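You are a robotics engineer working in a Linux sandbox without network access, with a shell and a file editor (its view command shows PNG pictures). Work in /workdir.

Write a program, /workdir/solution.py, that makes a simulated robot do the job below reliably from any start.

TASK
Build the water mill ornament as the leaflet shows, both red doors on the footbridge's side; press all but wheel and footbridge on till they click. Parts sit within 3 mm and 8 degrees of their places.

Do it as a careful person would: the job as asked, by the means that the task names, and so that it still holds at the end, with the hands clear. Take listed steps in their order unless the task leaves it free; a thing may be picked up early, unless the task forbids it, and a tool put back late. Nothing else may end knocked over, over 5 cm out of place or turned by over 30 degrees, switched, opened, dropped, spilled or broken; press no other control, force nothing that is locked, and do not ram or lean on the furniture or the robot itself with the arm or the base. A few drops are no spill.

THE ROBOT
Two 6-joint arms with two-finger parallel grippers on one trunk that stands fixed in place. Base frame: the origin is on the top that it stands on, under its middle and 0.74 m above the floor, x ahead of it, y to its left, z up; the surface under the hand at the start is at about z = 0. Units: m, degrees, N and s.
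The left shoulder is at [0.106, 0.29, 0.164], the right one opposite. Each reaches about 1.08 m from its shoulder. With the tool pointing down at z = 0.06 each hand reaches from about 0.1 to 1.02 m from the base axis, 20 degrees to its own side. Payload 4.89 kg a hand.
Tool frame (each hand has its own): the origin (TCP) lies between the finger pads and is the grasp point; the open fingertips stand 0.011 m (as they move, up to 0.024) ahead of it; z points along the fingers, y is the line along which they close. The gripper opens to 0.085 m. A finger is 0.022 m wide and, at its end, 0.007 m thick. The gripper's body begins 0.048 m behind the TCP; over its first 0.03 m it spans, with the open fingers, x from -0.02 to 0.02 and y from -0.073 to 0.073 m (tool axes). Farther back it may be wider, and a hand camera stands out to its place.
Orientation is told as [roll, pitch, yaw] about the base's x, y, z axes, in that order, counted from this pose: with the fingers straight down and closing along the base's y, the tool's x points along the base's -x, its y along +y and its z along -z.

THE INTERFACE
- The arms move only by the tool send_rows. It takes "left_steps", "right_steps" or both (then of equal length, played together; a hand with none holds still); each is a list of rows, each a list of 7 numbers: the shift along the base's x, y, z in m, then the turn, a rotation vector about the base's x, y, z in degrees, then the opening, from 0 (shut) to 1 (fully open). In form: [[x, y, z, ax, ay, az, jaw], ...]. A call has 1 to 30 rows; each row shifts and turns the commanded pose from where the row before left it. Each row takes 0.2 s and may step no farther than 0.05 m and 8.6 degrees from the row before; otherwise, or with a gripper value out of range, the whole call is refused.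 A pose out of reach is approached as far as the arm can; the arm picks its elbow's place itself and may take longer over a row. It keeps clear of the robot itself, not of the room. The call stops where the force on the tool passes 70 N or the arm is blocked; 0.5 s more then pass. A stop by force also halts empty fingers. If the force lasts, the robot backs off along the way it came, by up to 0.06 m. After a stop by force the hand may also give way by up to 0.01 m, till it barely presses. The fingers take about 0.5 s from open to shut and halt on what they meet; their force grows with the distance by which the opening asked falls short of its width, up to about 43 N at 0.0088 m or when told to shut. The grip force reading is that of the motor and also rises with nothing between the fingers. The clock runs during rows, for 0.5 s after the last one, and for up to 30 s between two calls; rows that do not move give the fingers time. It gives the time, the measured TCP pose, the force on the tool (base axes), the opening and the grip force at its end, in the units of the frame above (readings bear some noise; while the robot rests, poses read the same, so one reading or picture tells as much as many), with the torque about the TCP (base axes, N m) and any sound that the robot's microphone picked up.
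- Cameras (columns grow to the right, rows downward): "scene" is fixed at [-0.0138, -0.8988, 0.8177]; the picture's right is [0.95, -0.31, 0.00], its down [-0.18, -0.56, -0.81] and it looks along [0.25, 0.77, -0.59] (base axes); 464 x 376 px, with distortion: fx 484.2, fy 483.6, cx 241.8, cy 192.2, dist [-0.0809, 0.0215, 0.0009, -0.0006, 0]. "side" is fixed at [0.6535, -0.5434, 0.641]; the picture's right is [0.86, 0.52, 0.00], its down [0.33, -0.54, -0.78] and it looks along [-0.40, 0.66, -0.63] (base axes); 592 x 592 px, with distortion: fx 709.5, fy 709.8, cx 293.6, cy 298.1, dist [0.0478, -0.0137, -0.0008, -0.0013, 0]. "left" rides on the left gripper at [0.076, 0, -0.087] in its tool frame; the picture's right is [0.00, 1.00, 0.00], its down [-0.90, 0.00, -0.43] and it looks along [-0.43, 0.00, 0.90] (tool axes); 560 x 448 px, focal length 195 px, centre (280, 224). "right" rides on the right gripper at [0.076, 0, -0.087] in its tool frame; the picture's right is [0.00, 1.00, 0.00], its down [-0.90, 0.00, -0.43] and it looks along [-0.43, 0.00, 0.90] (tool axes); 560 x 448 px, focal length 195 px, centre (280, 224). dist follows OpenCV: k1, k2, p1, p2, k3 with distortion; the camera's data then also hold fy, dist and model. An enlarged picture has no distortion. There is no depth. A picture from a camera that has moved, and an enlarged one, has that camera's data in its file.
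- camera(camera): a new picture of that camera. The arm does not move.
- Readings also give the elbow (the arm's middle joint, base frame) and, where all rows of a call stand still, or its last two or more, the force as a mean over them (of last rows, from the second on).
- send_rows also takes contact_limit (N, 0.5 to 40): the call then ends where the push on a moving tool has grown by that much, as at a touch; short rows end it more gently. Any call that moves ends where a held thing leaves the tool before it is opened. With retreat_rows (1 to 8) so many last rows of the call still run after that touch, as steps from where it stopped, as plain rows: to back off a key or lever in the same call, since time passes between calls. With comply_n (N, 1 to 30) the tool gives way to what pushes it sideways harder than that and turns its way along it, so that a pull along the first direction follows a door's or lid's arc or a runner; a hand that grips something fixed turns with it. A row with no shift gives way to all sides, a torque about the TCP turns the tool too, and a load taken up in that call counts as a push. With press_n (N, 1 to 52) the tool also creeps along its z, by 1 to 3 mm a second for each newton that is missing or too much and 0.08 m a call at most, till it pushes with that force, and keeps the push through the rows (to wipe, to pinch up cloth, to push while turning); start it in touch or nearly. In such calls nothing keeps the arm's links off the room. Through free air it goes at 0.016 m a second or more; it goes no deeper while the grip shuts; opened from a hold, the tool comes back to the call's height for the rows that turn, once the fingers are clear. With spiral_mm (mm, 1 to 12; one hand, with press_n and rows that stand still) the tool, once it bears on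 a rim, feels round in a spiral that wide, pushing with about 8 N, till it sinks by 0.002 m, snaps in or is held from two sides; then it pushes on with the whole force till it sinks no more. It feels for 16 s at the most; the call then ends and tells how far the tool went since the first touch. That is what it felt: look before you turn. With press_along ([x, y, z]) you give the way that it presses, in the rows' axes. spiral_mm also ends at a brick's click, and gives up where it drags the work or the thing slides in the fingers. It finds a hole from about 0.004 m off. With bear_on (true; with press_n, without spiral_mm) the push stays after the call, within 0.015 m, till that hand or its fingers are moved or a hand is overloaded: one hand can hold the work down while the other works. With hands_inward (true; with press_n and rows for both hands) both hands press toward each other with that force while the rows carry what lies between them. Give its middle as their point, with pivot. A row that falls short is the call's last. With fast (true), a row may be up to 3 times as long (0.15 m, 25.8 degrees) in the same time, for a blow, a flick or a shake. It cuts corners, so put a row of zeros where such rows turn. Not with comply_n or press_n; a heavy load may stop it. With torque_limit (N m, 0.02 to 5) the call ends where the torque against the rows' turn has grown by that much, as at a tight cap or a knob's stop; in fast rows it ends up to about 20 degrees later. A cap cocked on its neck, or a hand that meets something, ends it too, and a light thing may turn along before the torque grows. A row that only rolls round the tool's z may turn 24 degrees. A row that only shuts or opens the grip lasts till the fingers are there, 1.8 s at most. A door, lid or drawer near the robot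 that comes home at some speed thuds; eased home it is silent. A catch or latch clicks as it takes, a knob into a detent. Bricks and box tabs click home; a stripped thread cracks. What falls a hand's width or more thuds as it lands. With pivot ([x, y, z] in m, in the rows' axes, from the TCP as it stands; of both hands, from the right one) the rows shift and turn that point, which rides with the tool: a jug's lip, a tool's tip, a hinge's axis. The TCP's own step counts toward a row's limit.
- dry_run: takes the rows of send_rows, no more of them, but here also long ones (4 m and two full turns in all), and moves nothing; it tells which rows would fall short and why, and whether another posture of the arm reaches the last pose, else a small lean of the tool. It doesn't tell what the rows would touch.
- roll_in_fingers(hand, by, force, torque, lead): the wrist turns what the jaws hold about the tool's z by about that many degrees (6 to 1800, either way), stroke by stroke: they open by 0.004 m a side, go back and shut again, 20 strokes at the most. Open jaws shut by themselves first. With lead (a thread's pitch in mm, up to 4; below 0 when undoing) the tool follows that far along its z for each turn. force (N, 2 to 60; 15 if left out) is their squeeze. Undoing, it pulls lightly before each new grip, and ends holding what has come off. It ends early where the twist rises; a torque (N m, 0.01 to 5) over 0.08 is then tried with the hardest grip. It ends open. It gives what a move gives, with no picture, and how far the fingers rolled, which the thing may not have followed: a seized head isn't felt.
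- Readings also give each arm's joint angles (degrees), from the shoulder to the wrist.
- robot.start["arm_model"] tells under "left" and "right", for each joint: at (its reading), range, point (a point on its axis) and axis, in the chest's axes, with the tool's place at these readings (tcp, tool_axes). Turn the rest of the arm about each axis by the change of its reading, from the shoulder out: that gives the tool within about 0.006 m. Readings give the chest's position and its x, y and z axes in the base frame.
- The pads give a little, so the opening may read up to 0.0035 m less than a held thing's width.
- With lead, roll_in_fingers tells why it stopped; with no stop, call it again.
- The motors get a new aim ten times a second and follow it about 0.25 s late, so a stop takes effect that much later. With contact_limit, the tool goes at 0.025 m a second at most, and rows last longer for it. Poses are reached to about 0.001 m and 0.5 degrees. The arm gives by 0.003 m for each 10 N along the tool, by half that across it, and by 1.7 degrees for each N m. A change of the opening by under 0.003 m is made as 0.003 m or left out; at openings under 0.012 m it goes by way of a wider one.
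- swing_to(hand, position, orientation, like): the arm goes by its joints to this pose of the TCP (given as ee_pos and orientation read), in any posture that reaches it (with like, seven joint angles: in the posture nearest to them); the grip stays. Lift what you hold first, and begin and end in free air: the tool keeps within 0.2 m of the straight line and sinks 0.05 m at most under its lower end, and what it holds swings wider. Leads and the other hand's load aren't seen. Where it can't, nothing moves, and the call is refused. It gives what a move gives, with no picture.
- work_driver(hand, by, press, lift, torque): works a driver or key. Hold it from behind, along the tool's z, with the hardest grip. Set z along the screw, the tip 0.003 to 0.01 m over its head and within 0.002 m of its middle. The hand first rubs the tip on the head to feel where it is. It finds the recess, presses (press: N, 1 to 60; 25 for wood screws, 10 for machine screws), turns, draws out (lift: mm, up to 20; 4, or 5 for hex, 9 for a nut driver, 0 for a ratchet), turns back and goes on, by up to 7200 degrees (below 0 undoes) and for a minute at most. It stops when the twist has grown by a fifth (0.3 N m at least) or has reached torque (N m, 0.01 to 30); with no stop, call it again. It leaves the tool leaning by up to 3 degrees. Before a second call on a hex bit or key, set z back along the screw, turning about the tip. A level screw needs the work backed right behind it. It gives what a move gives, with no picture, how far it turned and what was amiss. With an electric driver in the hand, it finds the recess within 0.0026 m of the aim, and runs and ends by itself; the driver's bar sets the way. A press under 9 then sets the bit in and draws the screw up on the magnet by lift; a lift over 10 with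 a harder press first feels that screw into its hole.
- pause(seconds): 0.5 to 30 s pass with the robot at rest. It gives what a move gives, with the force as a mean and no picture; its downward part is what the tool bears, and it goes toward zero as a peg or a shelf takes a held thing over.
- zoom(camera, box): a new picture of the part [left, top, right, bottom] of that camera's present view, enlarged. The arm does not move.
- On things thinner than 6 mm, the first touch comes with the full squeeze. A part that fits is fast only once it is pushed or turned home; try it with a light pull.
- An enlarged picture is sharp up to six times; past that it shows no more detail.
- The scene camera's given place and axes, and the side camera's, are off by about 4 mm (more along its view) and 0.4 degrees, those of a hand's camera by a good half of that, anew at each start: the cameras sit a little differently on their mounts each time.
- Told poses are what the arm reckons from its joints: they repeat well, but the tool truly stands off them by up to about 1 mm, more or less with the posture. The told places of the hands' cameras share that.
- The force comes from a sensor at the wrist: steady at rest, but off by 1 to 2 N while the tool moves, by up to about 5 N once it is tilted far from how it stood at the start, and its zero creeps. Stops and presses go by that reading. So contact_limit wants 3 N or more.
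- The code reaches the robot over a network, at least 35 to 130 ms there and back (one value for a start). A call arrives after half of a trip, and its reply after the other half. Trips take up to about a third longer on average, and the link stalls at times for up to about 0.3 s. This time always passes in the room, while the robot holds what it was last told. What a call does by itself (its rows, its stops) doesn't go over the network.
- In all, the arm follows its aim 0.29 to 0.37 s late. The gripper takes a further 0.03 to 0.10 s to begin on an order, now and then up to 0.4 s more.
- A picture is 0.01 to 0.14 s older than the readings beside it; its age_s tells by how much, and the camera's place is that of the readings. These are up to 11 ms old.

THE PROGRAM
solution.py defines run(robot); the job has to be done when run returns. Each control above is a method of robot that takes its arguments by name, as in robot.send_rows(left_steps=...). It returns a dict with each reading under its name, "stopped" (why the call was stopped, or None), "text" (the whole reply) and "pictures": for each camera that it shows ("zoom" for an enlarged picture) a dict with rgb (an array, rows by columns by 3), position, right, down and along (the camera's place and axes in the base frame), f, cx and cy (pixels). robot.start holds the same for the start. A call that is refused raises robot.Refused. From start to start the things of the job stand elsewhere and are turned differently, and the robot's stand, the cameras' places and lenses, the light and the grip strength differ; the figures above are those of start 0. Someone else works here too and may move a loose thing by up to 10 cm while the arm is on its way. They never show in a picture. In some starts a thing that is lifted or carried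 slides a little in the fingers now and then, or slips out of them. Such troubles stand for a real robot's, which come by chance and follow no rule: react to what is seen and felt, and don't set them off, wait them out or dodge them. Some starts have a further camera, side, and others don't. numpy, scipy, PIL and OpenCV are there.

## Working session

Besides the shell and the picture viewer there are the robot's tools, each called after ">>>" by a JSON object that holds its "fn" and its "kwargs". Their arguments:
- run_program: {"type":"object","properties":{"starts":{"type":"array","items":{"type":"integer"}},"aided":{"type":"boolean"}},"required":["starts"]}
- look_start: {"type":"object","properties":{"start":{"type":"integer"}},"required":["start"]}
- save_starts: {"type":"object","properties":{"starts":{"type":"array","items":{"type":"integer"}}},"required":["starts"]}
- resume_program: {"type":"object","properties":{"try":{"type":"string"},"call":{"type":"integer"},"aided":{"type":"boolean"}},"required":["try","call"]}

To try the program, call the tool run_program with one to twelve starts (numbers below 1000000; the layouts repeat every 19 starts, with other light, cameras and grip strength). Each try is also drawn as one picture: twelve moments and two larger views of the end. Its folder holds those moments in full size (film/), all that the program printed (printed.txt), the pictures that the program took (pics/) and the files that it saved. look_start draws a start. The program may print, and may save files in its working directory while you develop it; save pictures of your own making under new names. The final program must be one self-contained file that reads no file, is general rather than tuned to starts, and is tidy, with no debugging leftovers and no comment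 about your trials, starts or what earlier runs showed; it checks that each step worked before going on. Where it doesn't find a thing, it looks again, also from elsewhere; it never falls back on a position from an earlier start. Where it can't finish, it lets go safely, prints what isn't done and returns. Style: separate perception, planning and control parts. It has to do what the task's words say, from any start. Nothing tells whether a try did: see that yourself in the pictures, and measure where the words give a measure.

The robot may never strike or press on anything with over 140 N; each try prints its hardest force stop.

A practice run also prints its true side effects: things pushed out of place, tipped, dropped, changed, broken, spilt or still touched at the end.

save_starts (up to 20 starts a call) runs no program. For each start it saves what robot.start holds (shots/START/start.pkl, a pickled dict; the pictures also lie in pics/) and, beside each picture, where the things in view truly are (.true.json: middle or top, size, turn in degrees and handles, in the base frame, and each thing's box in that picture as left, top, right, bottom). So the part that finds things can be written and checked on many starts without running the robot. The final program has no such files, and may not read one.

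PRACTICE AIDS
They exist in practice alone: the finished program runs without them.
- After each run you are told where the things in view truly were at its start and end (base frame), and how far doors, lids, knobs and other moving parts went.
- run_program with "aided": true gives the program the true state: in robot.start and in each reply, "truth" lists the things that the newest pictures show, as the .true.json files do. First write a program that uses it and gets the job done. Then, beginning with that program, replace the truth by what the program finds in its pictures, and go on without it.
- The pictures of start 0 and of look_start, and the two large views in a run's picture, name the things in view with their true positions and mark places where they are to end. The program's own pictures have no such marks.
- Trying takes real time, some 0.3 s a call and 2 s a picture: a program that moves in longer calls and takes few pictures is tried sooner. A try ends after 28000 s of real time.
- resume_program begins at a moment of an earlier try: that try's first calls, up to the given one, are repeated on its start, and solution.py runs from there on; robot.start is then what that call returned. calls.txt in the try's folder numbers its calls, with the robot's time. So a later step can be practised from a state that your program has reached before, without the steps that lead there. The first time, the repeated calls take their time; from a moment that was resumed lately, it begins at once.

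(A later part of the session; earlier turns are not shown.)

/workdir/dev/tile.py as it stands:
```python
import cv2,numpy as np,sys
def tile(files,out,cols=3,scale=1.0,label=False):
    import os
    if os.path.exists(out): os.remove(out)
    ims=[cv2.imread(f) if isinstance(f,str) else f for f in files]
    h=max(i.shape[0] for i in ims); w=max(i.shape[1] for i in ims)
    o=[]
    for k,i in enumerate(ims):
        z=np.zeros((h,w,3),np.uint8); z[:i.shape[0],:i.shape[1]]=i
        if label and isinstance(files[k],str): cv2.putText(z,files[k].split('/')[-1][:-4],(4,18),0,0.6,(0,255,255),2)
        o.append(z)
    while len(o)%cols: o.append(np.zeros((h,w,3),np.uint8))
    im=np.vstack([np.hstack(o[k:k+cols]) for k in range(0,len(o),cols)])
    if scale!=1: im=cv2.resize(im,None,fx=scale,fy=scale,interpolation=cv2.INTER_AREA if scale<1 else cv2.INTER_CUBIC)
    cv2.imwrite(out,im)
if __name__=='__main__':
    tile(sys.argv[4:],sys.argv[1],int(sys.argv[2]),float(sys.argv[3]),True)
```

```bash
cd /workdir; cat src/40_scene*
```

```text
# ---------------------------------------------------------------------------
# Perception: finding things in an overview
# ---------------------------------------------------------------------------

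Guess = collections.namedtuple("Guess", "pose oddity spread")
Verdict = collections.namedtuple("Verdict", "merit share pose spread")
AT_REST = freedom((1.5, 1.5, 0.01), (0.02, 0.02, 3))
ROUGHLY = freedom((2, 2, 0.5), (1.5, 1.5, 3))
ANYHOW = freedom((2, 2, 2), (5, 5, 3))
BOARD_ASTRAY = freedom((3, 3, 0.05), (0.01, 0.01, 0.5))
SHRINK = 3


class Whereabouts(dict):
    """The poses of the parts that have been found."""

    def __missing__(self, part):
        raise Setback(f"the {part.name} is not in sight")


class Scene:
    """What is known of the things on the table."""

    def __init__(self):
        self.board = self.leaflet = None
        self.clutter = []
        self.poses, self.exact = Whereabouts(), set()
        self.built, self.clicked = [], set()
        self.misses = collections.defaultdict(list)  # where a close look has not found a part

    def seat(self, part):
        return self.poses[BASE] @ Pose(np.multiply(part.seat, MM), turn(EZ, part.twist))

    def place(self, part, pose, exact=False):
        """Notes a new pose; what is built on the base goes along with it."""
        self.poses[part] = pose
        (self.exact.add if exact else self.exact.discard)(part)
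        self.poses.update({built: self.seat(built) for built in self.built if BASE in self.poses})

    def forget(self, part):
        """Drops a pose that has proved wrong; without the base, what is built on it has none either."""
        for lost in [part] + (self.built if part is BASE else []):
            self.poses.pop(lost, None)
            self.exact.discard(lost)
        if part in self.built:
            self.built.remove(part)

    def knows_all_but(self, left_out):
        return all(part in self.poses for part in [BASE, WHEEL_REST] + STEPS if part is not left_out)

    def loose_parts(self):
        return [part for part in STEPS if part in self.poses and part not in self.built]

    def parts(self, *left_out):
        return [(part.shape, pose) for part, pose in self.poses.items() if part not in left_out]

    def fixtures(self):
        return [(TRUNK, Pose()), (WALLS, Pose(self.board.p)), (BOARD, self.board), (LEAFLET, self.leaflet)] + self.clutter

    def bodies(self, *left_out):
        return self.fixtures() + self.parts(*left_out)

    def tallest(self, *left_out):
        """Height of the tallest part; what is built counts even while the base's place is unknown."""
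        tops = [pose(shape.corners)[:, 2].max() for shape, pose in self.parts(*left_out)]
        return max([0.08] + tops + [BOARD_TOP + part.seat[2] * MM + part.shape.high[2] for part in self.built])

    def board_margin(self, points):
        """How far inside the board's edges these points lie."""
        return (BOARD.high - np.abs(self.board.inverse()(points)))[..., :2].min(-1)

    def floor(self, part, point):
        """Height of what a part whose middle is over this point would lie on."""
        if part is not BASE and BASE in self.poses:
            over = self.poses[BASE].inverse()(point) * [1, 1, 0] + 0.5 * ROCK_TOP * MM * EZ
            if BASE.shape.distances(over[None])[0] < 0:
                return self.poses[BASE](over * [1, 1, 2])[2]
        return BOARD_TOP if self.board_margin(point) > -3 * MM or part is BASE else 0.0

    def set_down(self, part, attitude, point):
        """The part's pose when it lies in that attitude with its middle over the point."""
        pose = Pose(point - attitude @ part.shape.middle, attitude)
        return pose.shifted((self.floor(part, point) - pose(part.shape.corners)[:, 2].min()) * EZ)

    def lying_flat(self, base):
        return self.set_down(BASE, turn(EZ, heading(base.R[:, 0])), base(BASE.shape.middle))

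    def misfit(self, part):
        """Distance and angle between a part and its seat."""
        pose, seat = self.poses[part], self.seat(part)
        if part.axle is not None and not part.leafy:
            axles = pose.R @ part.axle, seat.R @ part.axle
            return pose.gap(seat)[0], min(angle_between(axles[0], same @ axles[1]) for same in part.same)
        return min((pose.gap(seat @ Pose(R=same)) for same in part.same), key=lambda gap: gap[1])

    def is_seated(self, part):
        """Parts that click stand a little proud until they are pressed."""
        distance, angle = self.misfit(part)
        return distance < (4.0 if part.push else 2.2) * MM and angle < 6


def find_tint(view):
    """The board's hue in this camera's pictures: the bluest that covers a good part of the picture."""
    hues = view.hues[view.rgb[..., 1] > 40]
    counts, levels, _ = np.histogram2d(*hues.T, bins=100, range=[(-0.5, 0.5)] * 2)
    common = levels[np.argwhere(49 * ndimage.uniform_filter(counts, 7) > 0.03 * view.rgb[..., 1].size)]
    if not len(common):
        raise Setback("the board is not in sight")
    tint = common[np.argmax(common @ [-1, 1])]
    for _ in range(3):
        tint = np.median(hues[np.linalg.norm(hues - tint, axis=1) < 0.06], 0)
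    return tint


def find_board(view):
    """The board's pose, its y axis pointing away from the robot."""
    mask = cv2.morphologyEx(np.uint8(view.likeness("board") > 0.5), cv2.MORPH_OPEN, np.ones((3, 3)))
    labels, _ = ndimage.label(mask)
    sizes = np.bincount(labels[labels > 0], minlength=2)
    points = view.at_height(np.argwhere(sizes[labels] > 0.1 * sizes.max())[:, ::-1], BOARD_TOP)[:, :2]
    points = points[np.linalg.norm(points - np.median(points, 0), axis=1) < 1.4 * BOARD.radius]
    centre, sides, angle = cv2.minAreaRect(np.float32(points))
    if np.abs(np.sort(sides)[::-1] - 2 * BOARD.high[:2]).max() > 0.03:
        raise Setback("the board is not wholly in sight")
    yaw = (angle + (90 if sides[0] < sides[1] else 0)) % 180 - 180
    return fit_pose(BOARD, Pose((*centre, 0), turn(EZ, yaw)), [view], BOARD_ASTRAY)[0]


def find_leaflet(view, board):
    """The pose of the leaflet's foot, the line beyond the board where the paper begins; None if there is none."""
    step = 1.5 * MM
    grid = np.dstack([*np.meshgrid(np.arange(-0.33, 0.33, step), np.arange(0.14, 0.3, step)), np.zeros((107, 440))])
    found = []
    for yaw in range(-8, 9):
        frame = board @ Pose(R=turn(EZ, yaw))
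        paper = sample(view.likeness("paper"), view.pixels(frame(grid)))
        rise = ndimage.uniform_filter(paper[2:] - paper[:-2], (1, round(2 * LEAFLET.high[0] / step)), mode="constant")
        row, column = np.unravel_index(rise.argmax(), rise.shape)
        found.append((rise.max(), frame @ Pose(grid[row + 1, column])))
    strength, pose = max(found, key=first)
    return pose if strength > 0.2 else None


def refit_fixtures(scene, view):
    scene.board = fit_pose(BOARD, scene.board, [view], BOARD_ASTRAY)[0]
    scene.leaflet = find_leaflet(view, scene.board) or scene.leaflet


def find_clutter(view, board):
    """Mounds that stand for whatever large, coloured things lie beside the board."""
    step = 3 * MM
    across, along = np.meshgrid(np.arange(-0.6, 0.6, step), np.arange(-0.2, 0.25, step))
    grid = board(np.dstack([across, along, 0 * along]))
    plain = np.max([view.likeness(paint) for paint in ("table", "board", "rock", "grey")], 0)
    odd = (sample(plain, view.pixels(grid)) < 0.1) & (np.abs(across) > BOARD.high[0] + 0.01)
    odd[odd] = view.shows(grid[odd])
    labels, count = ndimage.label(ndimage.binary_opening(odd, np.ones((3, 3))))
    mounds = []
    for foot in (grid[labels == label] for label in range(1, count + 1)):
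        if len(foot) * step ** 2 > 0.006:
            foot = foot[ConvexHull(foot[:, :2]).vertices]
            top = (foot + foot.mean(0)) / 2 + 0.09 * EZ
            mounds.append((Shape([Solid(np.vstack([foot, top]) / MM)], spacing=6.0), Pose()))
    return mounds


def shrunk(image):
    return cv2.resize(image, None, fx=1 / SHRINK, fy=1 / SHRINK, interpolation=cv2.INTER_AREA)


def paint_patches(part, view):
    """How much a patch of the part's paint and size stands out from its surroundings, and that size in pixels."""
    likeness = shrunk(view.likeness("water" if part is BASE else part.shape.solids[0].paint))
    size = min(0.3 * part.shape.radius, 0.012) * view.f / view.camera.p[2] / SHRINK
    return blurred(likeness, size) - 1.3 * blurred(likeness, 3 * size), size


def edge_patches(part, view, scene):
    """How thick the straight edges lie that nothing known accounts for, the more where the part's paint shows; and the scale."""
    known = np.zeros(view.rgb.shape[:2], np.uint8)
    pixels = lambda points: np.int32(np.clip(view.pixels(points), -9000, 9000))
    for shape, pose in view.screens + scene.clutter + [(LEAFLET, scene.leaflet), (BOARD, scene.board)]:
        if shape in (BOARD, BASE.shape):
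            ends = [edge[:2] for solid in shape.solids for edge in solid.edges] + [line[:2] for line in shape.lines]
            cv2.polylines(known, pixels(pose(ends)), False, 1)
        else:
            for solid in shape.solids:
                cv2.fillConvexPoly(known, cv2.convexHull(pixels(pose(solid.corners))), 1)
    free = cv2.dilate(known, np.ones((11, 11))) == 0
    across, down = view.slopes
    straightness = np.hypot(*(blurred(term.sum(2) * free, 3) for term in (across ** 2 - down ** 2, 2 * across * down)))
    edges = np.clip(np.sqrt(straightness) / 3 - 1, 0, 1)
    size = 0.4 * part.shape.radius * view.f / view.camera.p[2] / SHRINK
    paint = blurred(shrunk(view.likeness(part.shape.solids[0].paint) * free), size)
    return blurred(shrunk(edges), size) * (0.15 + paint) * 6, size


def likely_places(part, view, scene, standout, size):
    """The few points on the table where a map of the picture has its highest peaks."""
    peaks = np.argwhere((standout == ndimage.maximum_filter(standout, int(4 * size) | 1)) & (standout > 0.05))
    pixels = (peaks[np.argsort(-standout[tuple(peaks.T)]), ::-1] + 0.5) * SHRINK
    pixels, half = pixels[view.inside(pixels, 2 * size * SHRINK)], min(part.shape.high - part.shape.low) / 2
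    points = [view.at_height(pixel, scene.floor(part, view.at_height(pixel, 2 * BOARD_TOP + half)) + half) for pixel in pixels]
    points = np.reshape(points, (-1, 3))
    plausible = in_sight(points, view.camera.p, view.screens + scene.fixtures()) & (scene.board_margin(points) > -0.3)
    for miss in scene.misses[part]:
        plausible &= np.linalg.norm(points - miss, axis=1) > 0.03
    return points[plausible][:3]


def slide(part, pose, view, reach):
    """How well the picture's colours bear out the best level shift of a pose, and the shifted pose."""
    shifts = reach * np.array(list(itertools.product(np.linspace(-1, 1, 9), np.linspace(-1, 1, 9), [0])))
    evidence = paint_match(part.shape, pose, view, shifts, skip=3)[0].sum(0)
    return evidence.max(), pose.shifted(shifts[evidence.argmax()])


def guesses_at(part, points, view, scene):
    """The poses at rest near these points that suit the colours best, each with how unusual it is."""
    radius, found = part.shape.radius, []
    for point, rest in itertools.product(points, part.rests if part in STEPS else part.rests[:1]):
        _, pose = max((slide(part, scene.set_down(part, spin @ rest, point), view, 0.35 * radius)
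                       for spin in turns(EZ, 24)), key=first)
        evidence, pose = max((slide(part, pose.turned(turn(EZ, yaw), pose(part.shape.middle)), view, 0.08 * radius)
                              for yaw in (-5, 0, 5)), key=first)
        found.append((evidence, scene.set_down(part, pose.R, pose(part.shape.middle))))
    guesses = [Guess(pose, 0.0 if part.axle is EZ or (pose.R[2, 2] > 0.99 and part is not WHEEL) else 0.08, AT_REST)
               for evidence, pose in sorted(found, key=first, reverse=True)[:5] if evidence > 0]
    if part is WHEEL and WHEEL_REST in scene.poses:
        cradled = scene.poses[WHEEL_REST] @ WHEEL_ON_REST
        guesses += [Guess(Pose(cradled.p, turn(EZ, heading(cradled.R[:, k]))), 0.0, ANYHOW) for k in (0, 1)]
    return guesses


def odd_guesses_at(part, point, views, scene):
    """Poses near a point, each with another side up, for a part that has fallen and may lean on something."""
    height = scene.floor(part, point) + min(part.shape.high - part.shape.low) / 2 + 4 * MM
    middle = views[0].at_height(views[0].pixels(point), height) if len(views) == 1 else np.r_[point[:2], height]
    twins, poses = [same @ spin for same in part.same for spin in part.spins], []
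    for pose in search_anyhow(part.shape, middle, views):
        if len(poses) < 4 and all(angle_between(pose.R[2], twin @ other.R[2]) > 12 for other in poses for twin in twins):
            poses.append(pose)
    return [Guess(pose, 0.14, freedom(1.2, 2.5)) for pose in poses]


def best_guess(part, guesses, views):
    """The verdict on the guess that the views bear out best, once fitted to them; None if they bear out none."""
    fits = [(guess, *fit_pose(part.shape, guess.pose, views, guess.spread)) for guess in guesses]
    tallies = [np.sum(paint_tally(part.shape, pose, views), 1) for _, pose, _ in fits]
    verdicts = [Verdict(share + 0.5 * evidence / max(area for _, area in tallies) - guess.oddity, share, pose, guess.spread)
                for (guess, pose, share), (evidence, area) in zip(fits, tallies)
                if is_borne_out(share, evidence / (area + 20 * MM ** 2))]
    return max(verdicts, key=first, default=None)


def is_borne_out(share, colours):
    return share > 0.14 and colours > -0.45 and share + 0.25 * colours > 0.29


def locate(part, view, scene):
    """The part's pose, or None where the overview does not show it."""
    places = likely_places(part, view, scene, *paint_patches(part, view))
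    guesses = [guess._replace(spread=ROUGHLY) for guess in guesses_at(part, places, view, scene)]
    best = best_guess(part, guesses, [view])
    if best is None and part in STEPS:
        places = likely_places(part, view, scene, *edge_patches(part, view, scene))
        best = best_guess(part, [guess for place in places for guess in odd_guesses_at(part, place, [view], scene)], [view])
    return best and best.pose


def still_there(part, pose, view):
    """False where the overview shows the part's place and the part is not in it."""
    evidence, area = np.sum(paint_tally(part.shape, pose, [view]), 1)
    if area < 0.25 * part.shape.radius ** 2:
        return True
    better, _ = slide(part, pose, view, 0.012)
    return evidence > 0 and evidence > better - 0.3 * area


def revise(scene, view, parts):
    """Brings what is known of these parts up to date with an overview."""
    for part in parts:
        if part in scene.poses and part not in scene.clicked:
            if not still_there(part, scene.poses[part], view.among(scene.parts(part))):
                scene.forget(part)
    for part in parts:
        if part not in scene.poses and part not in scene.built:
            pose = locate(part, view.among(scene.parts()), scene)
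            if pose:
                scene.place(part, pose)


def mount_from_base(scene, views, mount):
    """The camera's place on the hand, the base's pose, and whether it lay flat, which fixes the heights."""
    views = [view.among((part.shape, scene.poses[part]) for part in scene.built) for view in views]
    pose, _ = fit_pose(BASE.shape, scene.poses[BASE], views[:1], freedom((4, 4, 3), (3, 3, 1.5)))
    found, pose = fit_mount(BASE.shape, pose, views, mount, freedom((4, 4, 3), (2, 2, 2)))
    flat = angle_between(pose.R[:, 2], EZ) < 1.2
    if flat:
        found, pose = fit_mount(BASE.shape, scene.lying_flat(pose), views, mount, freedom((3, 3, 0.05), (0.05, 0.05, 2)))
    for view in views:
        view.camera = view.tool @ found
    if min(refine_pose(BASE.shape, pose, [view], freedom(0.3, 0.2))[1] for view in views) < 0.22:
        scene.forget(BASE)
        raise Setback("the views of the base do not agree")
    return found, pose, flat


def door_evidence(pose, views):
    """From 1 where a storey's front is redder in the middle than to the sides, whatever the light, to -1 where it is not."""
    front = lambda xs: pose(np.array(list(itertools.product(xs, [-25.2], range(3, 22, 3)))) * MM)
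    door, wall = front((-5, -2.5, 0, 2.5, 5)), front((-21, -17, -13, 13, 17, 21))
    evidence, weight = 0.0, 0.1
    for view in views:
        facing = unit(door.mean(0) - view.camera.p) @ pose.R[:, 1]
        patches = [patch[view.shows(patch)] for patch in (door, wall)]
        if facing > 0.08 and min(map(len, patches)) > 12:
            middle, sides = (np.median(sample(view.hues, view.pixels(patch)[None])[..., 0]) for patch in patches)
            evidence, weight = evidence + facing * np.clip((middle - sides) / 0.15 - 1, -1, 1), weight + facing
    return evidence / weight


def weakest_paint(part, pose, views):
    """How well the least convincing of a part's paints shows, from -1 to 1."""
    evidence, area = paint_tally(part.shape, pose, views)
    return min(door_evidence(pose, views) if paint == "door" else shown
               for paint, shown in zip(part.shape.paints, evidence / (area + 40 * MM ** 2)))


def identify(part, views, scene):
    """The part's exact pose from close views of its known place, and whether the way round is certain."""
    known = scene.poses[part]
    guesses = [Guess(known, 0.1, ANYHOW)] + guesses_at(part, [known(part.shape.middle)], views[0], scene)
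    best = best_guess(part, guesses, views)
    if part is not BASE and (best is None or best.share < 0.45):
        best = best_guess(part, guesses + odd_guesses_at(part, known(part.shape.middle), views, scene), views)
    if best is None:
        return None, False
    verdicts = []
    for alike in part.alike:
        twin = best.pose @ Pose().turned(alike, part.shape.middle)
        pose, share = fit_pose(part.shape, twin, views, best.spread)
        weakest = weakest_paint(part, pose, views)
        verdicts.append((share + (weakest if len(part.shape.paints) > 1 else 0), weakest, pose))
    (merit, weakest, pose), *others = sorted(verdicts, key=first, reverse=True)
    if part.leafy:
        pose = with_leaves_fitted(part, pose, views)
    may_lie_on_its_mark = abs(pose.R[2, 2]) < 0.9
    return pose, not others or (merit > others[0][0] + 0.08 and weakest > (-0.1 if may_lie_on_its_mark else 0))


def with_leaves_fitted(part, pose, views):
    """The plant's pose, turned about its stem to suit the leaves."""
    for spins in (np.arange(0, 360, 6), np.arange(-9, 9.1, 1)):
        poses = [pose @ Pose(R=turn(EZ, spin)) for spin in spins]
        scores = np.array([paint_tally(part.shape, turned, views)[0].sum() for turned in poses])
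        pose = poses[ndimage.gaussian_filter1d(scores, 1.0).argmax()]
    return pose


def pinpoint(part, pose, view):
    """A known pose, put right sideways by one close view; None if the part is no longer there."""
    spread = freedom((1.5, 1.5, 0.01), (0.01, 0.01, 0.8))
    near, far = refine_pose(part.shape, pose, [view], spread), fit_pose(part.shape, pose, [view], spread)
    found, share = far if far[1] > near[1] + 0.04 else near
    fits = is_borne_out(share, 1.0 if part is BASE else agreement(part.shape, found, [view]))
    return found if fits and found.gap(pose)[0] < 4.5 * MM else None


def has_gone(part, pose, view):
    """Whether the view shows the bare board where the part was."""
    points = pose(part.shape.swatches.points[::4])
    points = points[view.shows(points)]
    return len(points) > SWATCHES / 16 and sample(view.likeness("board"), view.pixels(points)[None]).mean() > 0.6


def as_gripped(grip, held):
    """A part's pose in the tool's frame once the pads have centred and squared it."""
    middle = held(grip.tool.backed(-0.7 * fingertip(grip.width * MM)).p)
    return held.turned(swing(held.R @ grip.tool.R[:, 1], EY), middle).shifted(-middle[1] * EY)


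def between_pads(part, grip, held):
    pad = np.array(list(itertools.product(np.arange(-10, 11, 2), [grip.width / 2 - 1.5], np.arange(-36, 0, 2)))) * MM
    return part.shape.distances(held.inverse()(pad + fingertip(grip.width * MM) * EZ)).min() < 0


def place_in_hand(part, grip, held, view):
    """Where a gripped part sits in the hand: as it was taken, unless the picture clearly shows it has slid."""
    pose, into_tool, closing = view.tool @ held, view.tool.inverse(), view.tool.R[:, 1]
    across = unit(np.cross(closing, EZ))
    up = np.cross(across, closing)
    spread = freedom((0.5, 0.2, 2.0), (0.3, 4.0, 0.3), np.c_[across, closing, up])
    starts = [pose.shifted(-drop * up) for drop in np.arange(0, 0.04, 4 * MM)]
    fits = [refine_pose(part.shape, pose, [view], freedom(0.25, 0.4))]
    fits += [fit_pose(part.shape, start, [view], spread) for start in starts if between_pads(part, grip, into_tool @ start)]
    tallies = np.array([np.sum(paint_tally(part.shape, found, [view]), 1)
                        / np.sum((found(part.shape.middle) - view.camera.p) ** 2) for found, _ in fits])
    merits = [share for _, share in fits] + tallies[:, 0] / max(tallies[:, 1].max(), 1e-6)
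    return into_tool @ fits[merits.argmax()][0] if merits.max() > merits[0] + 0.13 else held
```

```bash
cd /workdir; cat src/30_fit* src/35_anyhow*
```

```text
# ---------------------------------------------------------------------------
# Perception: pictures and the fitting of shapes to their edges
# ---------------------------------------------------------------------------

# Hues are (log red/green, log blue/green) less those of the board: a range and its width.
PAINTS = {
    "board": ((0.0, 0.0), (0.0, 0.0), 0.035), "table": ((0.27, -0.32), (0.35, -0.41), 0.04),
    "paper": ((0.17, -0.16), (0.22, -0.23), 0.04), "rock": ((0.20, -0.21), (0.225, -0.25), 0.03),
    "water": ((-0.16, 0.09), (-0.31, 0.14), 0.035), "grey": ((0.13, -0.11), (0.17, -0.18), 0.032),
    "cream": ((0.19, -0.23), (0.22, -0.29), 0.03), "red": ((0.72, -0.22), (1.2, -0.42), 0.09),
    "crimson": ((0.6, -0.07), (1.3, -0.25), 0.08), "brown": ((0.40, -0.22), (0.64, -0.46), 0.06),
    "wood": ((0.39, -0.32), (0.46, -0.46), 0.035), "ochre": ((0.38, -0.46), (0.47, -0.72), 0.04),
    "orange": ((0.58, -0.5), (0.74, -0.84), 0.06), "blue": ((-0.27, 0.2), (-0.48, 0.31), 0.045),
    "green": ((-0.15, -0.4), (-0.45, -1.1), 0.14), "door": ((0.55, -0.11), (1.1, -0.3), 0.1),
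}


def blurred(image, size):
    return cv2.GaussianBlur(image, (0, 0), size)


def slopes_of(rgb):
    """Brightness gradients of the three channels, in units of the picture's grain."""
    tone = blurred(np.sqrt(rgb.astype(np.float32) + 4.0), 0.9)
    across, down = cv2.Scharr(tone, cv2.CV_32F, 1, 0), cv2.Scharr(tone, cv2.CV_32F, 0, 1)
    grain = max(float(np.median(np.sqrt((across ** 2 + down ** 2).sum(2)))), 0.4)
    return across / grain, down / grain


def hues_of(rgb):
    tone = np.log(blurred(rgb.astype(np.float32), 1.0) + 6.0)
    return tone[..., ::2] - tone[..., 1:2]


class View:
    """One picture with the pose of its camera and the bodies that may stand in the way."""

    def __init__(self, picture, tool, mount, tint, screens=()):
        self.rgb = np.asarray(picture["rgb"])
        self.f, self.centre = picture["f"], np.array([picture["cx"], picture["cy"]]) - 0.5
        self.tool, self.camera = tool, tool @ mount
        self.tint, self.screens = tint, list(screens)
        self.slopes, self.hues, self.likenesses = slopes_of(self.rgb), hues_of(self.rgb), {}
        self.glare = cv2.blur(self.rgb[..., :2], (3, 3)).max(2) > 248

    def among(self, bodies):
        """The same view with further bodies in the way."""
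        view = copy.copy(self)
        view.screens = self.screens + list(bodies)
        return view

    def pixels(self, points):
        local = self.camera.inverse()(points)
        return local[..., :2] / np.maximum(local[..., 2:], 1e-3) * self.f + self.centre

    def at_height(self, pixels, z):
        """The points at that height which show at these pixels."""
        flat = (np.asarray(pixels) - self.centre) / self.f
        rays = np.concatenate([flat, np.ones_like(flat[..., :1])], -1) @ self.camera.R.T
        return self.camera.p + rays * (z - self.camera.p[2]) / np.minimum(rays[..., 2:], -0.05)

    def inside(self, pixels, margin=0):
        rows, columns = self.rgb.shape[:2]
        return ((pixels >= margin) & (pixels <= [columns - 1 - margin, rows - 1 - margin])).all(-1)

    def shows(self, points, margin=0):
        shown = self.inside(self.pixels(points), margin)
        shown[shown] = in_sight(points[shown], self.camera.p, self.screens)
        return shown

    def likeness(self, paint):
        """How much each pixel looks like that paint, from 0 to 1. Glare makes any paint look paler."""
        if paint not in self.likenesses:
            start, end, width = map(np.float32, PAINTS[paint])
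            offset, span = self.hues - np.float32(self.tint) - start, end - start
            offset -= np.clip(offset @ span / max(span @ span, 1e-9), 0, 1)[..., None] * span
            offset[self.glare & (offset[..., 0] < 0), 0] *= 0.2
            offset[self.glare & (offset[..., 1] > 0), 1] *= 0.2
            self.likenesses[paint] = 1 / (1 + ((offset ** 2).sum(2) / (1.5 * width) ** 2) ** 2)
        return self.likenesses[paint]

    def paint_or_ground(self, paint):
        """From 1 where a pixel looks like that paint to -1 where it looks like the board or the table."""
        return self.likeness(paint) - np.maximum(self.likeness("board"), self.likeness("table"))


def in_sight(points, eye, screens):
    free = np.ones(len(points), bool)
    for shape, pose in screens:
        back = pose.inverse()
        free[free] = ~shape.hides(back(points[free]), back(eye))
    return free


def sample(image, pixels):
    pixels = np.asarray(pixels, np.float32)
    return cv2.remap(image, pixels[..., 0], pixels[..., 1], cv2.INTER_LINEAR, borderMode=cv2.BORDER_REPLICATE)


class Probes:
    """Short scans across the edges that a shape at a pose should show in one view."""

    def __init__(self, shape, pose, view, reach, skip=1):
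        index = shape.edges_seen_from(pose.inverse()(view.camera.p))[::skip]
        points = pose(shape.edges.points[index])
        keep = view.shows(points, margin=4)
        self.index, self.points = index[keep], points[keep]
        self.weights = shape.edges.weights[self.index]
        self.at = view.pixels(self.points)
        along = view.pixels(self.points + 0.1 * MM * shape.edges.tangents[self.index] @ pose.R.T) - self.at
        along /= np.maximum(np.linalg.norm(along, axis=1), 1e-9)[:, None]
        self.normal = np.c_[-along[:, 1], along[:, 0]]
        local = view.camera.inverse()(self.points)
        slant = -(self.normal * local[:, :2]).sum(1) / local[:, 2]
        self.pull = np.c_[self.normal, slant] @ view.camera.R.T
        self.scale = view.f / local[:, 2]
        self.view = view
        if len(self.index):
            self._scan(reach, along)

    def _scan(self, reach, along):
        half = int(np.clip(np.ceil(reach * np.median(self.scale)), 3, 110))
        steps = np.arange(-half, half + 1)
        grid = self.at[:, None] + steps[None, :, None] * self.normal[:, None]
        across, down = (sample(g, grid) for g in self.view.slopes)
        crossing = across * self.normal[:, None, :1] + down * self.normal[:, None, 1:]
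        running = across * along[:, None, :1] + down * along[:, None, 1:]
        slope = np.linalg.norm(crossing, axis=2)
        before, here, after = slope[:, :-2], slope[:, 1:-1], slope[:, 2:]
        clear = np.maximum(here - 1.5 * np.linalg.norm(running, axis=2)[:, 1:-1] - 1.0, 0.0)
        self.strength = np.where((here > before) & (here >= after), clear / (clear + 3.0), 0.0)
        fine = 0.5 * (before - after) / np.minimum(before - 2 * here + after, -1e-6)
        self.offsets = (steps[1:-1] + np.clip(fine, -0.5, 0.5)) / self.scale[:, None]

    def nearest(self, shift, width):
        """Offset and merit of the best picture edge near each probe, once it is moved by `shift`."""
        width = np.maximum(width, 0.6 / self.scale)[:, None]
        merit = self.strength * np.exp(-0.5 * ((self.offsets - shift[:, None]) / width) ** 2)
        best = merit.argmax(1)[:, None]
        return np.take_along_axis(self.offsets, best, 1)[:, 0], np.take_along_axis(merit, best, 1)[:, 0]

    def scores(self, shifts, width):
        """Summed merit for many trial shifts (trials by probes) at once."""
        spread = max(width * float(np.median(self.scale)), 0.8)
        bell = -0.5 * (np.arange(-int(3 * spread), int(3 * spread) + 1)[None] / spread) ** 2
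        table = np.exp(ndimage.grey_dilation(np.log(self.strength + 1e-4), structure=bell, mode="constant", cval=-9))
        table = np.pad(table - 0.5 * table.mean(1, keepdims=True), ((0, 0), (1, 1)))
        column = np.rint(shifts * self.scale).astype(int) + table.shape[1] // 2
        return table[np.arange(len(table)), np.clip(column, 0, table.shape[1] - 1)] @ self.weights

    def rates(self, pivot):
        """How each probe's edge moves with a shift of the shape and a turn about the pivot."""
        return np.c_[self.pull, np.cross(self.points - pivot, self.pull)]


def paint_match(shape, pose, view, shifts=np.zeros((1, 3)), skip=1):
    """For each paint of a shape (rows) and each shift: the area that shows in that paint less the area
    that should and does not. Also the area that should."""
    swatches, eye = shape.swatches, pose.inverse()(view.camera.p)
    sight = eye - swatches.points
    areas = (sight * swatches.normals).sum(1) / np.linalg.norm(sight, axis=1) * swatches.area * skip
    index = np.flatnonzero(areas > 0)[::skip]
    index = index[~shape.hides(swatches.points[index], eye)]
    index = index[view.shows(pose(swatches.points[index]))]
    slides = view.pixels(pose(shape.middle) + shifts) - view.pixels(pose(shape.middle))
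    evidence, area = np.zeros((len(shape.paints), len(shifts))), np.zeros(len(shape.paints))
    for row, paint in enumerate(shape.paints):
        own = index[swatches.paints[index] == paint]
        if len(own):
            pixels = view.pixels(pose(swatches.points[own]))[None] + slides[:, None]
            evidence[row], area[row] = (2 * sample(view.likeness(paint), pixels) - 1) @ areas[own], areas[own].sum()
    return evidence, area


def paint_tally(shape, pose, views):
    """Evidence and area of each paint, summed over the views."""
    matches = [paint_match(shape, pose, view) for view in views]
    return sum(evidence[:, 0] for evidence, _ in matches), sum(area for _, area in matches)


def agreement(shape, pose, views):
    """From 1 where the shape shows wholly in its own paints to -1 where it does not at all."""
    evidence, area = paint_tally(shape, pose, views)
    return evidence.sum() / (area.sum() + 20 * MM ** 2)


def moved(pose, twist, pivot):
    return pose.turned(Rotation.from_rotvec(twist[3:]).as_matrix(), pivot).shifted(twist[:3])


def freedom(shift_mm, turn_degrees, axes=np.eye(3)):
    """How far a pose may be off, along and about the given axes, as a matrix of twists."""
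    spread = np.zeros((6, 6))
    spread[:3, :3] = axes * np.multiply(shift_mm, MM)
    spread[3:, 3:] = axes * np.radians(turn_degrees)
    return spread


def search_pose(shape, pose, views, spread):
    """Coarse alignment by trying many poses within the spread."""
    rng = np.random.default_rng(0)
    for shrink in (1.0, 0.4):
        pivot = pose(shape.middle)
        reach = shrink * (np.linalg.norm(spread[:3], 2) + 0.6 * shape.radius * np.linalg.norm(spread[3:], 2))
        probes = [p for p in (Probes(shape, pose, v, 2.5 * reach, skip=2) for v in views) if len(p.index)]
        if not probes:
            return pose
        rates = [p.rates(pivot) @ spread * shrink for p in probes]
        leaders = np.zeros((1, 6))
        for scatter in (1.0, 0.4, 0.2, 0.1):
            trials = np.vstack([leaders, leaders[rng.integers(len(leaders), size=1200)]
                                + scatter * rng.standard_normal((1200, 6))])
            score = sum(p.scores(trials @ r.T, 0.25 * scatter * reach) for p, r in zip(probes, rates))
            leaders = trials[np.argsort(-score)[:12]]
        pose = moved(pose, spread @ leaders[0] * shrink, pivot)
    return pose


def refine_pose(shape, pose, views, spread, widths=(0.6, 0.35, 0.2, 0.15)):
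    """Least-squares alignment to the nearest edges. Returns the pose and the share of edges found."""
    total, share = np.zeros(6), 0.0
    for width in np.multiply(widths, MM):
        pivot = pose(shape.middle)
        probes = [p for p in (Probes(shape, pose, v, 4 * width) for v in views) if len(p.index)]
        if sum(len(p.index) for p in probes) < 12:
            return pose, 0.0
        rates = [p.rates(pivot) @ spread for p in probes]
        weights = np.concatenate([p.weights for p in probes])
        all_rates, step = np.vstack(rates), np.zeros(6)
        for _ in range(4):
            found = [p.nearest(r @ step, width) for p, r in zip(probes, rates)]
            offsets, merit = (np.concatenate(column) for column in zip(*found))
            trust = weights * merit / (0.3 * MM) ** 2
            step = np.linalg.solve(all_rates.T @ (all_rates * trust[:, None]) + np.eye(6),
                                   all_rates.T @ (trust * offsets) - total)
        total += step
        pose = moved(pose, spread @ step, pivot)
        share = float(weights @ merit / (weights.sum() + 8))
    return pose, share


def pull_of(shape, pose, view, found, share):
    """What the pose found in one view asks of another pose: the probes, their weights and their weighted offsets."""
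    probes = Probes(shape, found, view, 1 * MM)
    root = np.sqrt(probes.weights / max(probes.weights.sum(), 1.0) * share * 8) / (0.1 * MM)
    return probes, root[:, None], ((probes.points - pose(shape.edges.points[probes.index])) * probes.pull).sum(1) * root


def best_step(rows, offsets, spread):
    rows = np.vstack(rows) @ spread
    return spread @ np.linalg.solve(rows.T @ rows + np.eye(len(spread)), rows.T @ np.concatenate(offsets))


def fit_pose(shape, pose, views, spread):
    """The best pose within the spread and the share of edges found. Each of several views may be a little off."""
    pose = search_pose(shape, pose, views, spread)
    if len(views) == 1:
        return refine_pose(shape, pose, views, spread)
    for align, leeway in ((fit_pose, 1.3), (refine_pose, 0.5)):
        seen = [align(shape, pose, [view], freedom((leeway, leeway, 0.01), leeway, view.camera.R)) for view in views]
        pulls, pivot = [pull_of(shape, pose, view, *fit) for view, fit in zip(views, seen)], pose(shape.middle)
        rows = [0.3 * probes.rates(pivot) * root for probes, root, _ in pulls]
        pose = moved(pose, best_step(rows, [0.3 * offsets for _, _, offsets in pulls], spread), pivot)
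    return pose, float(np.mean([share for _, share in seen]))


def fit_mount(shape, pose, views, mount, spread):
    """The camera's place on the hand and the shape's pose that make all the views agree."""
    pulls = [pull_of(shape, pose, view, *fit_pose(shape, pose, [view], freedom(3.5, 1.0))) for view in views]
    pivot = pose(shape.middle)
    rows = [np.c_[probes.rates(pivot), -probes.rates(view.camera.p) @ np.kron(np.eye(2), view.tool.R)] * root
            for view, (probes, root, _) in zip(views, pulls)]
    step = best_step(rows, [offsets for _, _, offsets in pulls], block_diag(spread, freedom(2.0, 0.4)))
    return moved(mount, step[6:], mount.p), moved(pose, step[:6], pivot)
# ---------------------------------------------------------------------------
# Perception: the search for a shape in any attitude
# ---------------------------------------------------------------------------

BEARINGS_ALL_ROUND = Rotation.random(400, 0).apply(EZ)
FLIPS = Rotation.create_group("O")


@functools.lru_cache(maxsize=None)
def aspects(shape):
    """For each bearing all round: some of the edge samples and of the swatches that show from there."""
    rng, swatches, edges, faces = np.random.default_rng(0), shape.swatches, [], []
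    draw = lambda index, weights, count: index[np.searchsorted(np.cumsum(weights) / weights.sum(), rng.random(count))]
    for bearing in BEARINGS_ALL_ROUND:
        eye = shape.middle + 0.3 * bearing
        shown = shape.edges_seen_from(eye)
        edges.append(draw(shown, shape.edges.weights[shown], 64))
        shown = np.flatnonzero((swatches.normals @ bearing > 0) & (swatches.paints == shape.solids[0].paint))
        shown = shown[~shape.hides(swatches.points[shown], eye)]
        faces.append(draw(shown, swatches.normals[shown] @ bearing, 32))
    return np.array(edges), np.array(faces)


def edge_maps(view, blur):
    """For eight directions: how clear an edge runs that way within `blur` pixels, less the clutter round about."""
    (across, down), maps = view.slopes, []
    disc = cv2.getStructuringElement(cv2.MORPH_ELLIPSE, (int(blur) | 1,) * 2)
    for angle in np.arange(8, dtype=np.float32) * np.pi / 8:
        crossing = np.linalg.norm(down * np.cos(angle) - across * np.sin(angle), axis=2)
        running = np.linalg.norm(across * np.cos(angle) + down * np.sin(angle), axis=2)
        clear = np.maximum(crossing - 2 * running - 1.5, 0)
        near = blurred(cv2.dilate(clear / (clear + 4), disc), blur / 2)
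        maps.append(near - 0.5 * cv2.blur(near, (int(8 * blur),) * 2))
    return np.array(maps)


def rough_merits(shape, attitudes, middles, view, maps):
    """How well the edges and colours of a view bear out each of many poses."""
    R, (edges, faces) = attitudes.as_matrix(), aspects(shape)
    aspect = (attitudes.inv().apply(view.camera.p - middles) @ BEARINGS_ALL_ROUND.T).argmax(1)
    pixels = lambda points: view.pixels((points - shape.middle) @ R.transpose(0, 2, 1) + middles[:, None])
    points = shape.edges.points[edges[aspect]]
    at = pixels(points)
    along = pixels(points + MM * shape.edges.tangents[edges[aspect]]) - at
    direction = np.rint(np.arctan2(along[..., 1], along[..., 0]) * 8 / np.pi).astype(int) % 8
    column, row = np.clip(np.rint(at).astype(int), 0, np.subtract(maps.shape[:0:-1], 1)).transpose(2, 0, 1)
    paint = sample(view.paint_or_ground(shape.solids[0].paint), pixels(shape.swatches.points[faces[aspect]]))
    return (maps[direction, row, column] * view.inside(at)).mean(1) + 0.4 * paint.mean(1)


def search_anyhow(shape, middle, views):
    """The best few poses in any attitude with their middle near that point, by many climbs from random starts."""
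    rng = np.random.default_rng(0)
    attitudes, middles = Rotation.random(4000, rng), middle + 0.008 * rng.standard_normal((4000, 3))
    for coarseness, climbers in ((0.1, 250), (0.06, 120), (0.04, 60), (0.025, 30)):
        step = coarseness * shape.radius
        maps = [edge_maps(view, step * view.f / np.linalg.norm(middle - view.camera.p)) for view in views]
        merit = lambda *poses: sum(rough_merits(shape, *poses, *pair) for pair in zip(views, maps))
        order = np.argsort(-merit(attitudes, middles))[:climbers]
        attitudes = Rotation.concatenate([attitudes[order]] + [attitudes[k] * FLIPS for k in order[:2]])
        middles = np.vstack([middles[order], np.repeat(middles[order[:2]], len(FLIPS), 0)])
        count = len(middles)
        for scatter in (1.0, 0.8, 0.6, 0.45, 0.3):
            twists = scatter * rng.standard_normal((16, count, 6)) * (np.arange(16) > 0)[:, None, None]
            twists, index = twists.reshape(-1, 6), np.tile(np.arange(count), 16)
            attitudes = Rotation.from_rotvec(1.6 * coarseness * twists[:, 3:]) * attitudes[index]
            middles = middles[index] + 0.8 * step * twists[:, :3]
            best = merit(attitudes, middles).reshape(16, count).argmax(0) * count + np.arange(count)
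            attitudes, middles = attitudes[best], middles[best]
    order = np.argsort(-merit(attitudes, middles))
    return [Pose(at - R @ shape.middle, R) for R, at in zip(attitudes[order].as_matrix(), middles[order])]
```

```bash
cd /workdir; cat dev/log.py dev/off.py dev/sub.py dev/mk.sh; ls runs | tail -15
```

```text
import pickle, time, traceback
np.set_printoptions(suppress=True,linewidth=200,precision=2)
_LOG=open('log.txt','w'); _RIG=[None]; _N=[0]; _CALLS=[0]
_TN={'base':'ornament rock base','stone storey':'stone mill storey','timbered storey':'timbered mill storey','roof':'mill roof','wheel':'mill wheel','air stone':'air stone','green plant':'green plastic plant','red plant':'red plastic plant','wheel rest':'wooden wheel rest'}
def _log(*a):
    print('%d/%.0f'%(_CALLS[0],_RIG[0].readings['t']) if _RIG[0] else '',*a,file=_LOG,flush=True)
def _ps(P): return 'None' if P is None else '[%s|%s]'%(' '.join('%.1f'%x for x in P.p*1000),' '.join('%.1f'%x for x in Rotation.from_matrix(P.R).as_euler('xyz',degrees=True)))
def _d(A,B):
    if A is None or B is None: return 'None'
    return 'd[%s|%s]'%(' '.join('%.1f'%x for x in (B.p-A.p)*1000),' '.join('%.1f'%x for x in Rotation.from_matrix(B.R@A.R.T).as_rotvec(degrees=True)))
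def _truth(part,P):
    t=[x for x in _RIG[0].readings.get('truth',[]) if x['name']==_TN.get(part.name,part.name)]
    if not t: return ''
    if P is None: return 'T%s'%t[0]['centre']
    return 'T-err%s tilt%s yaw%s'%(np.round((P(part.shape.middle)-t[0]['centre'])*1000,1),t[0]['tilt'],t[0]['yaw'])
def _shape_name(s):
    for p in [BASE,WHEEL_REST]+STEPS:
        if p.shape is s: return p.name
    for k in range(87):
        if k in _OPEN and gripper_shape(k) is s: return k
_OPEN=set()
def _pack(x):
    if isinstance(x,View): return ('View',dict(jpg=cv2.imencode('.jpg',x.rgb[:,:,::-1],[cv2.IMWRITE_JPEG_QUALITY,97,cv2.IMWRITE_JPEG_SAMPLING_FACTOR,cv2.IMWRITE_JPEG_SAMPLING_FACTOR_444])[1],f=x.f,cx=x.centre[0]+.5,cy=x.centre[1]+.5,tool=_pack(x.tool),mount=_pack(x.tool.inverse()@x.camera),tint=x.tint,screens=[(_shape_name(s),_pack(P)) for s,P in x.screens]))
    if isinstance(x,Pose): return ('Pose',(x.p,x.R))
    if isinstance(x,Grip): return ('Grip',(x.cost,_pack(x.start),_pack(x.tool),x.width,x.gap))
    if isinstance(x,Part): return ('Part',x.name)
    if isinstance(x,Scene): return ('Scene',dict(board=_pack(x.board),leaflet=_pack(x.leaflet),clutter=[s.corners for s,_ in x.clutter],poses={p.name:_pack(P) for p,P in x.poses.items()},built=[p.name for p in x.built],clicked=[p.name for p in x.clicked]))
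    if isinstance(x,(list,tuple)): return ('list',[_pack(y) for y in x])
    return ('raw',x)
def _record(name,tell):
    f=globals()[name]
    def g(*a):
        _N[0]+=1; n=_N[0]; args=_pack(a); t0=time.process_time(); before=[copy.copy(x.poses) for x in a if isinstance(x,Scene)]; r=None
        try:
            r=f(*a); _log('#%d'%n,name,tell(r,*a,*before),'%.1fs'%(time.process_time()-t0)); return r
        finally: pickle.dump(dict(name=name,args=args,result=_pack(r),truth=_RIG[0].readings.get('truth')),open('r%03d_%s.pkl'%(n,name),'wb'))
    globals()[name]=g
def _tell_revise(r,sc,v,parts,before):
    return ' '.join('%s:%s%s %s'%(p.name,'moved ' if p in before else '',_ps(sc.poses.get(p)),_truth(p,sc.poses.get(p))) for p in parts if (p not in sc.poses or p not in before or (before[p] is not sc.poses[p] and p not in sc.built)))
def _q(part,P,views): return '' if P is None else 'sh%.2f ag%.2f'%(refine_pose(part.shape,P,views,freedom(.05,.05),(0.15,))[1],agreement(part.shape,P,views))
_record('revise',_tell_revise)
_record('mount_from_base',lambda r,sc,vs,m,b:'%s %s %s'%(_d(m,r[0]),_ps(r[1]),r[2]))
_record('identify',lambda r,p,vs,sc,b:'%s n%d %s sure=%s %s %s %s'%(p.name,len(vs),_ps(r[0]),r[1],_d(b[p],r[0]),_q(p,r[0],vs),_truth(p,r[0])))
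_record('pinpoint',lambda r,p,P,v:'%s %s %s %s'%(p.name,_d(P,r),_q(p,r,[v]),_truth(p,r)))
_record('place_in_hand',lambda r,p,g,H,v:'%s %s %s %s'%(p.name,_d(v.tool@H,v.tool@r),_q(p,v.tool@r,[v]),_truth(p,v.tool@r)))
def _wrap(cls,name,before=None,after=None):
    f=getattr(cls,name)
    def g(self,*a,**k):
        if before: before(self,*a,**k)
        t0=time.process_time(); r=f(self,*a,**k); self._dt=time.process_time()-t0
        if after: after(self,r,*a,**k)
        return r
    setattr(cls,name,g)
def _called(self,r,control,**k):
    _RIG[0]=self; _CALLS[0]+=1
    for h in HANDS: _OPEN.add(round(self.readings[h+'_opening']/MM))
    extra=[l for l in r['text'].split('\n') if l.startswith(('heard','the right tool','the left tool')) or 'short' in l or (l.startswith('stopped') and 'as much as was asked' not in l)]
    if extra: _log('   !',extra)
_wrap(Rig,'call',after=_called)
_F=lambda a:np.array(a.rig.readings[a.hand+'_contact_force'])
_wrap(Arm,'feel_to',after=lambda s,r,goal,**k:(r or np.linalg.norm(s.pose.p-goal.p)>0.0007 or k) and _log('   feel',r,'off',(s.pose.p-goal.p)*1000,'F',_F(s),k.get('step','')))
_wrap(Arm,'trim',after=lambda s,r,goal:_log('   trim',_d(goal,s.pose)))
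_wrap(Arm,'press',before=lambda s,*a,**k:(setattr(s,'_p0',s.pose),setattr(s,'_c0',_CALLS[0])),after=lambda s,r,f,e,**k:s._c0!=_CALLS[0] and _log('   press',f,k or '','n%d'%(_CALLS[0]-s._c0-1),_d(s._p0,s.pose),'F',_F(s)))
_wrap(Arm,'set_opening',after=lambda s,r,o:o==0 and _log('   shut',s.rig.readings[s.hand+'_opening'],s.rig.readings[s.hand+'_finger_force'],'F',_F(s)))
_lean=lambda T:angle_between(T.R[:,2],-EZ)
_wrap(Hands,'carry_out',before=lambda s,m:_log('DRAG',m.part.name,m.hand,_ps(m.tool),m.shift*1000) if isinstance(m,Drag) else _log('MOVE',m.part.name,m.hand,'cost %.1f lean %.0f/%.0f w%.0f gap%.1f'%(m.cost,_lean(m.grip.start@m.grip.tool),_lean(m.goal@m.grip.tool),m.grip.width,m.grip.gap),'tip',m.grip.tool.backed(-fingertip(m.grip.width*MM)).p*1000,'to',_ps(m.goal)))
_wrap(Hands,'press_home',before=lambda s,p,c:_log('PRESS',p.name,c,s.mover.rig.clicks,'misfit',np.multiply(s.scene.misfit(p),(1000,1))))
_wrap(Hands,'reseat',before=lambda s,p:_log('RESEAT',p.name))
_wrap(Scene,'is_seated',after=lambda s,r,p:s.misfit(p)[0]<0.02 and _log('   seated',r,_d(s.seat(p),s.poses[p])))
for _n in ('next_move','base_move','way_down'): _wrap(Planner,_n,after=lambda s,r,*a:s._dt>3 and _log('   plan %.1fs'%s._dt))
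def _sb(self,*a):
    Exception.__init__(self,*a); _log('SETBACK',*a,'@',' < '.join(f.name for f in traceback.extract_stack()[-2:-7:-1]))
Setback.__init__=_sb
_run=run
def run(robot):
    try: _run(robot)
    finally: _log('END cpu %.0f'%time.process_time())
import threading, os, sys
def _watchdog():
    _log('WATCHDOG',' < '.join(f.name for f in traceback.extract_stack(sys._current_frames()[threading.main_thread().ident])[::-1][:10]))
    import ctypes; ctypes.pythonapi.PyThreadState_SetAsyncExc(ctypes.c_ulong(threading.main_thread().ident),ctypes.py_object(RuntimeError))
_logged_run=run
def run(robot):
    t=threading.Timer(4200,_watchdog); t.daemon=True; t.start()
    try: _logged_run(robot)
    finally: t.cancel()
import sys,glob,json,os
src=''.join(open(f).read()+'\n\n' for f in sorted(glob.glob('/workdir/src/[0-8]*.py')))
exec(compile(src,'src','exec'))
np.set_printoptions(suppress=True,linewidth=170,precision=4)
from tile import tile
def draw(view,items,scale=1,color=(255,0,255)):
    im=cv2.resize(view.rgb[:,:,::-1].copy(),None,fx=scale,fy=scale,interpolation=cv2.INTER_CUBIC)
    for shape,pose in items:
        p=Probes(shape,pose,view,0.001)
        if not len(p.index): continue
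        o,m=p.nearest(np.zeros(len(p.index)),0.0002)
        for u,mm in zip(p.at,m): cv2.circle(im,tuple(int(round(x*16)) for x in (u+.5)*scale-.5),12,(0,255,0) if mm>.3 else color,-1,cv2.LINE_AA,4)
    return im
import pickle
def load(f):
    d=pickle.load(open(glob.glob(f)[0],'rb')); T=Pose(*d['tool']); return View(d,T,T.inverse()@Pose(*d['cam']),d.get('tint',(0,0)))
def ps(P): return '[%s] rpy %s'%(' '.join('%.2f'%x for x in P.p*1000),' '.join('%.2f'%x for x in Rotation.from_matrix(P.R).as_euler('xyz',degrees=True)))
def PP(p,rpy): return Pose(np.array(p)*MM,Rotation.from_euler('xyz',rpy,degrees=True).as_matrix())
def unroll(v,P,r,L,name):
    # picture resampled on the plane through the axis that faces the camera, and on the near mantle line
    e=P.inverse()(v.camera.p); u=unit(e*[1,1,0]); w=np.cross(EZ,u)
    z=np.arange(-3,L+3,0.04); s=np.arange(-r-2,r+2,0.04)
    Z,S=np.meshgrid(z,s); H=np.sqrt(np.maximum(r*r-S*S,0))
    pts=P((Z[...,None]*EZ+S[...,None]*w+H[...,None]*u)*MM)
    im=sample(v.rgb,v.pixels(pts))[:,:,::-1].copy(); im=np.clip(im*1.5,0,255).astype(np.uint8)
    for k in range(-2,int(L)+3):
        x=int((k+3)/0.04); cv2.line(im,(x,0),(x,14 if k%5 else 30),(0,255,255),1)
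        cv2.line(im,(x,im.shape[0]//2-4),(x,im.shape[0]//2+4),(0,255,255),1)
    for k in (-r,r): y=int((k+r+2)/0.04); cv2.line(im,(0,y),(60,y),(0,255,255),1); cv2.line(im,(im.shape[1]-60,y),(im.shape[1],y),(0,255,255),1)
    return im
PARTS={p.name:p for p in [BASE,WHEEL_REST]+STEPS}
def unpack(x):
    k,d=x
    if k=='View':
        pic=dict(d,rgb=cv2.imdecode(d['jpg'],1)[:,:,::-1].copy())
        return View(pic,unpack(d['tool']),unpack(d['mount']),d['tint'],[(PARTS[n].shape if n in PARTS else gripper_shape(85 if n is None else n),unpack(P)) for n,P in d['screens']])
    if k=='Pose': return Pose(*d)
    if k=='Grip': return Grip(d[0],unpack(d[1]),unpack(d[2]),d[3],d[4])
    if k=='Part': return PARTS[d]
    if k=='Scene':
        sc=Scene(); sc.board=unpack(d['board']); sc.leaflet=unpack(d['leaflet']); sc.clutter=[(Shape([Solid(c/MM)],spacing=6.0),Pose()) for c in d['clutter']]
        sc.poses=Whereabouts({PARTS[n]:unpack(P) for n,P in d['poses'].items()}); sc.built=[PARTS[n] for n in d['built']]; sc.clicked={PARTS[n] for n in d['clicked']}; return sc
    if k=='list': return [unpack(y) for y in d]
    return d
def rec(run,n):
    f=glob.glob('/workdir/runs/%s/r%03d_*.pkl'%(run,int(n)))[0]; d=pickle.load(open(f,'rb')); a=unpack(d['args'])
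    if d['name']=='place_in_hand' and len(a)==3: a.insert(1,Grip(0,None,None,{'air':14,'whe':18,'sto':50,'tim':50,'roo':52,'chi':14.6,'foo':26,'gre':19,'red':19}[a[0].name[:3]],5))
    return d['name'],a,unpack(d['result']),d['truth']
import glob
def sub(f,a,b):
    f=glob.glob('/workdir/src/%s*'%f)[0] if not f.startswith('/') else f
    s=open(f).read(); assert s.count(a)==1,(f,s.count(a),a); open(f,'w').write(s.replace(a,b))
def between(f,a,z,b):
    f=glob.glob('/workdir/src/%s*'%f)[0] if not f.startswith('/') else f
    s=open(f).read(); assert s.count(a)==1,(f,s.count(a),a); i=s.index(a); j=s.index(z,i) if z else len(s); open(f,'w').write(s[:i]+b+s[j:])
#!/bin/bash
cd /workdir; python3 - "$@" <<'P'
import glob,sys
parts=[open(f).read().rstrip('\n') for f in sorted(glob.glob('src/[0-9]*.py'))+sys.argv[1:]]
open('solution.py','w').write(parts[0]+'\n\n'+'\n\n\n'.join(parts[1:])+'\n')
P
python3 -c "import solution"
035_start110
036_start109
037_start109
038_start110
039_start2
040_start100
040_start104
040_start105
040_start106
040_start107
040_start108
040_start111
040_start112
040_start117
040_start118
```

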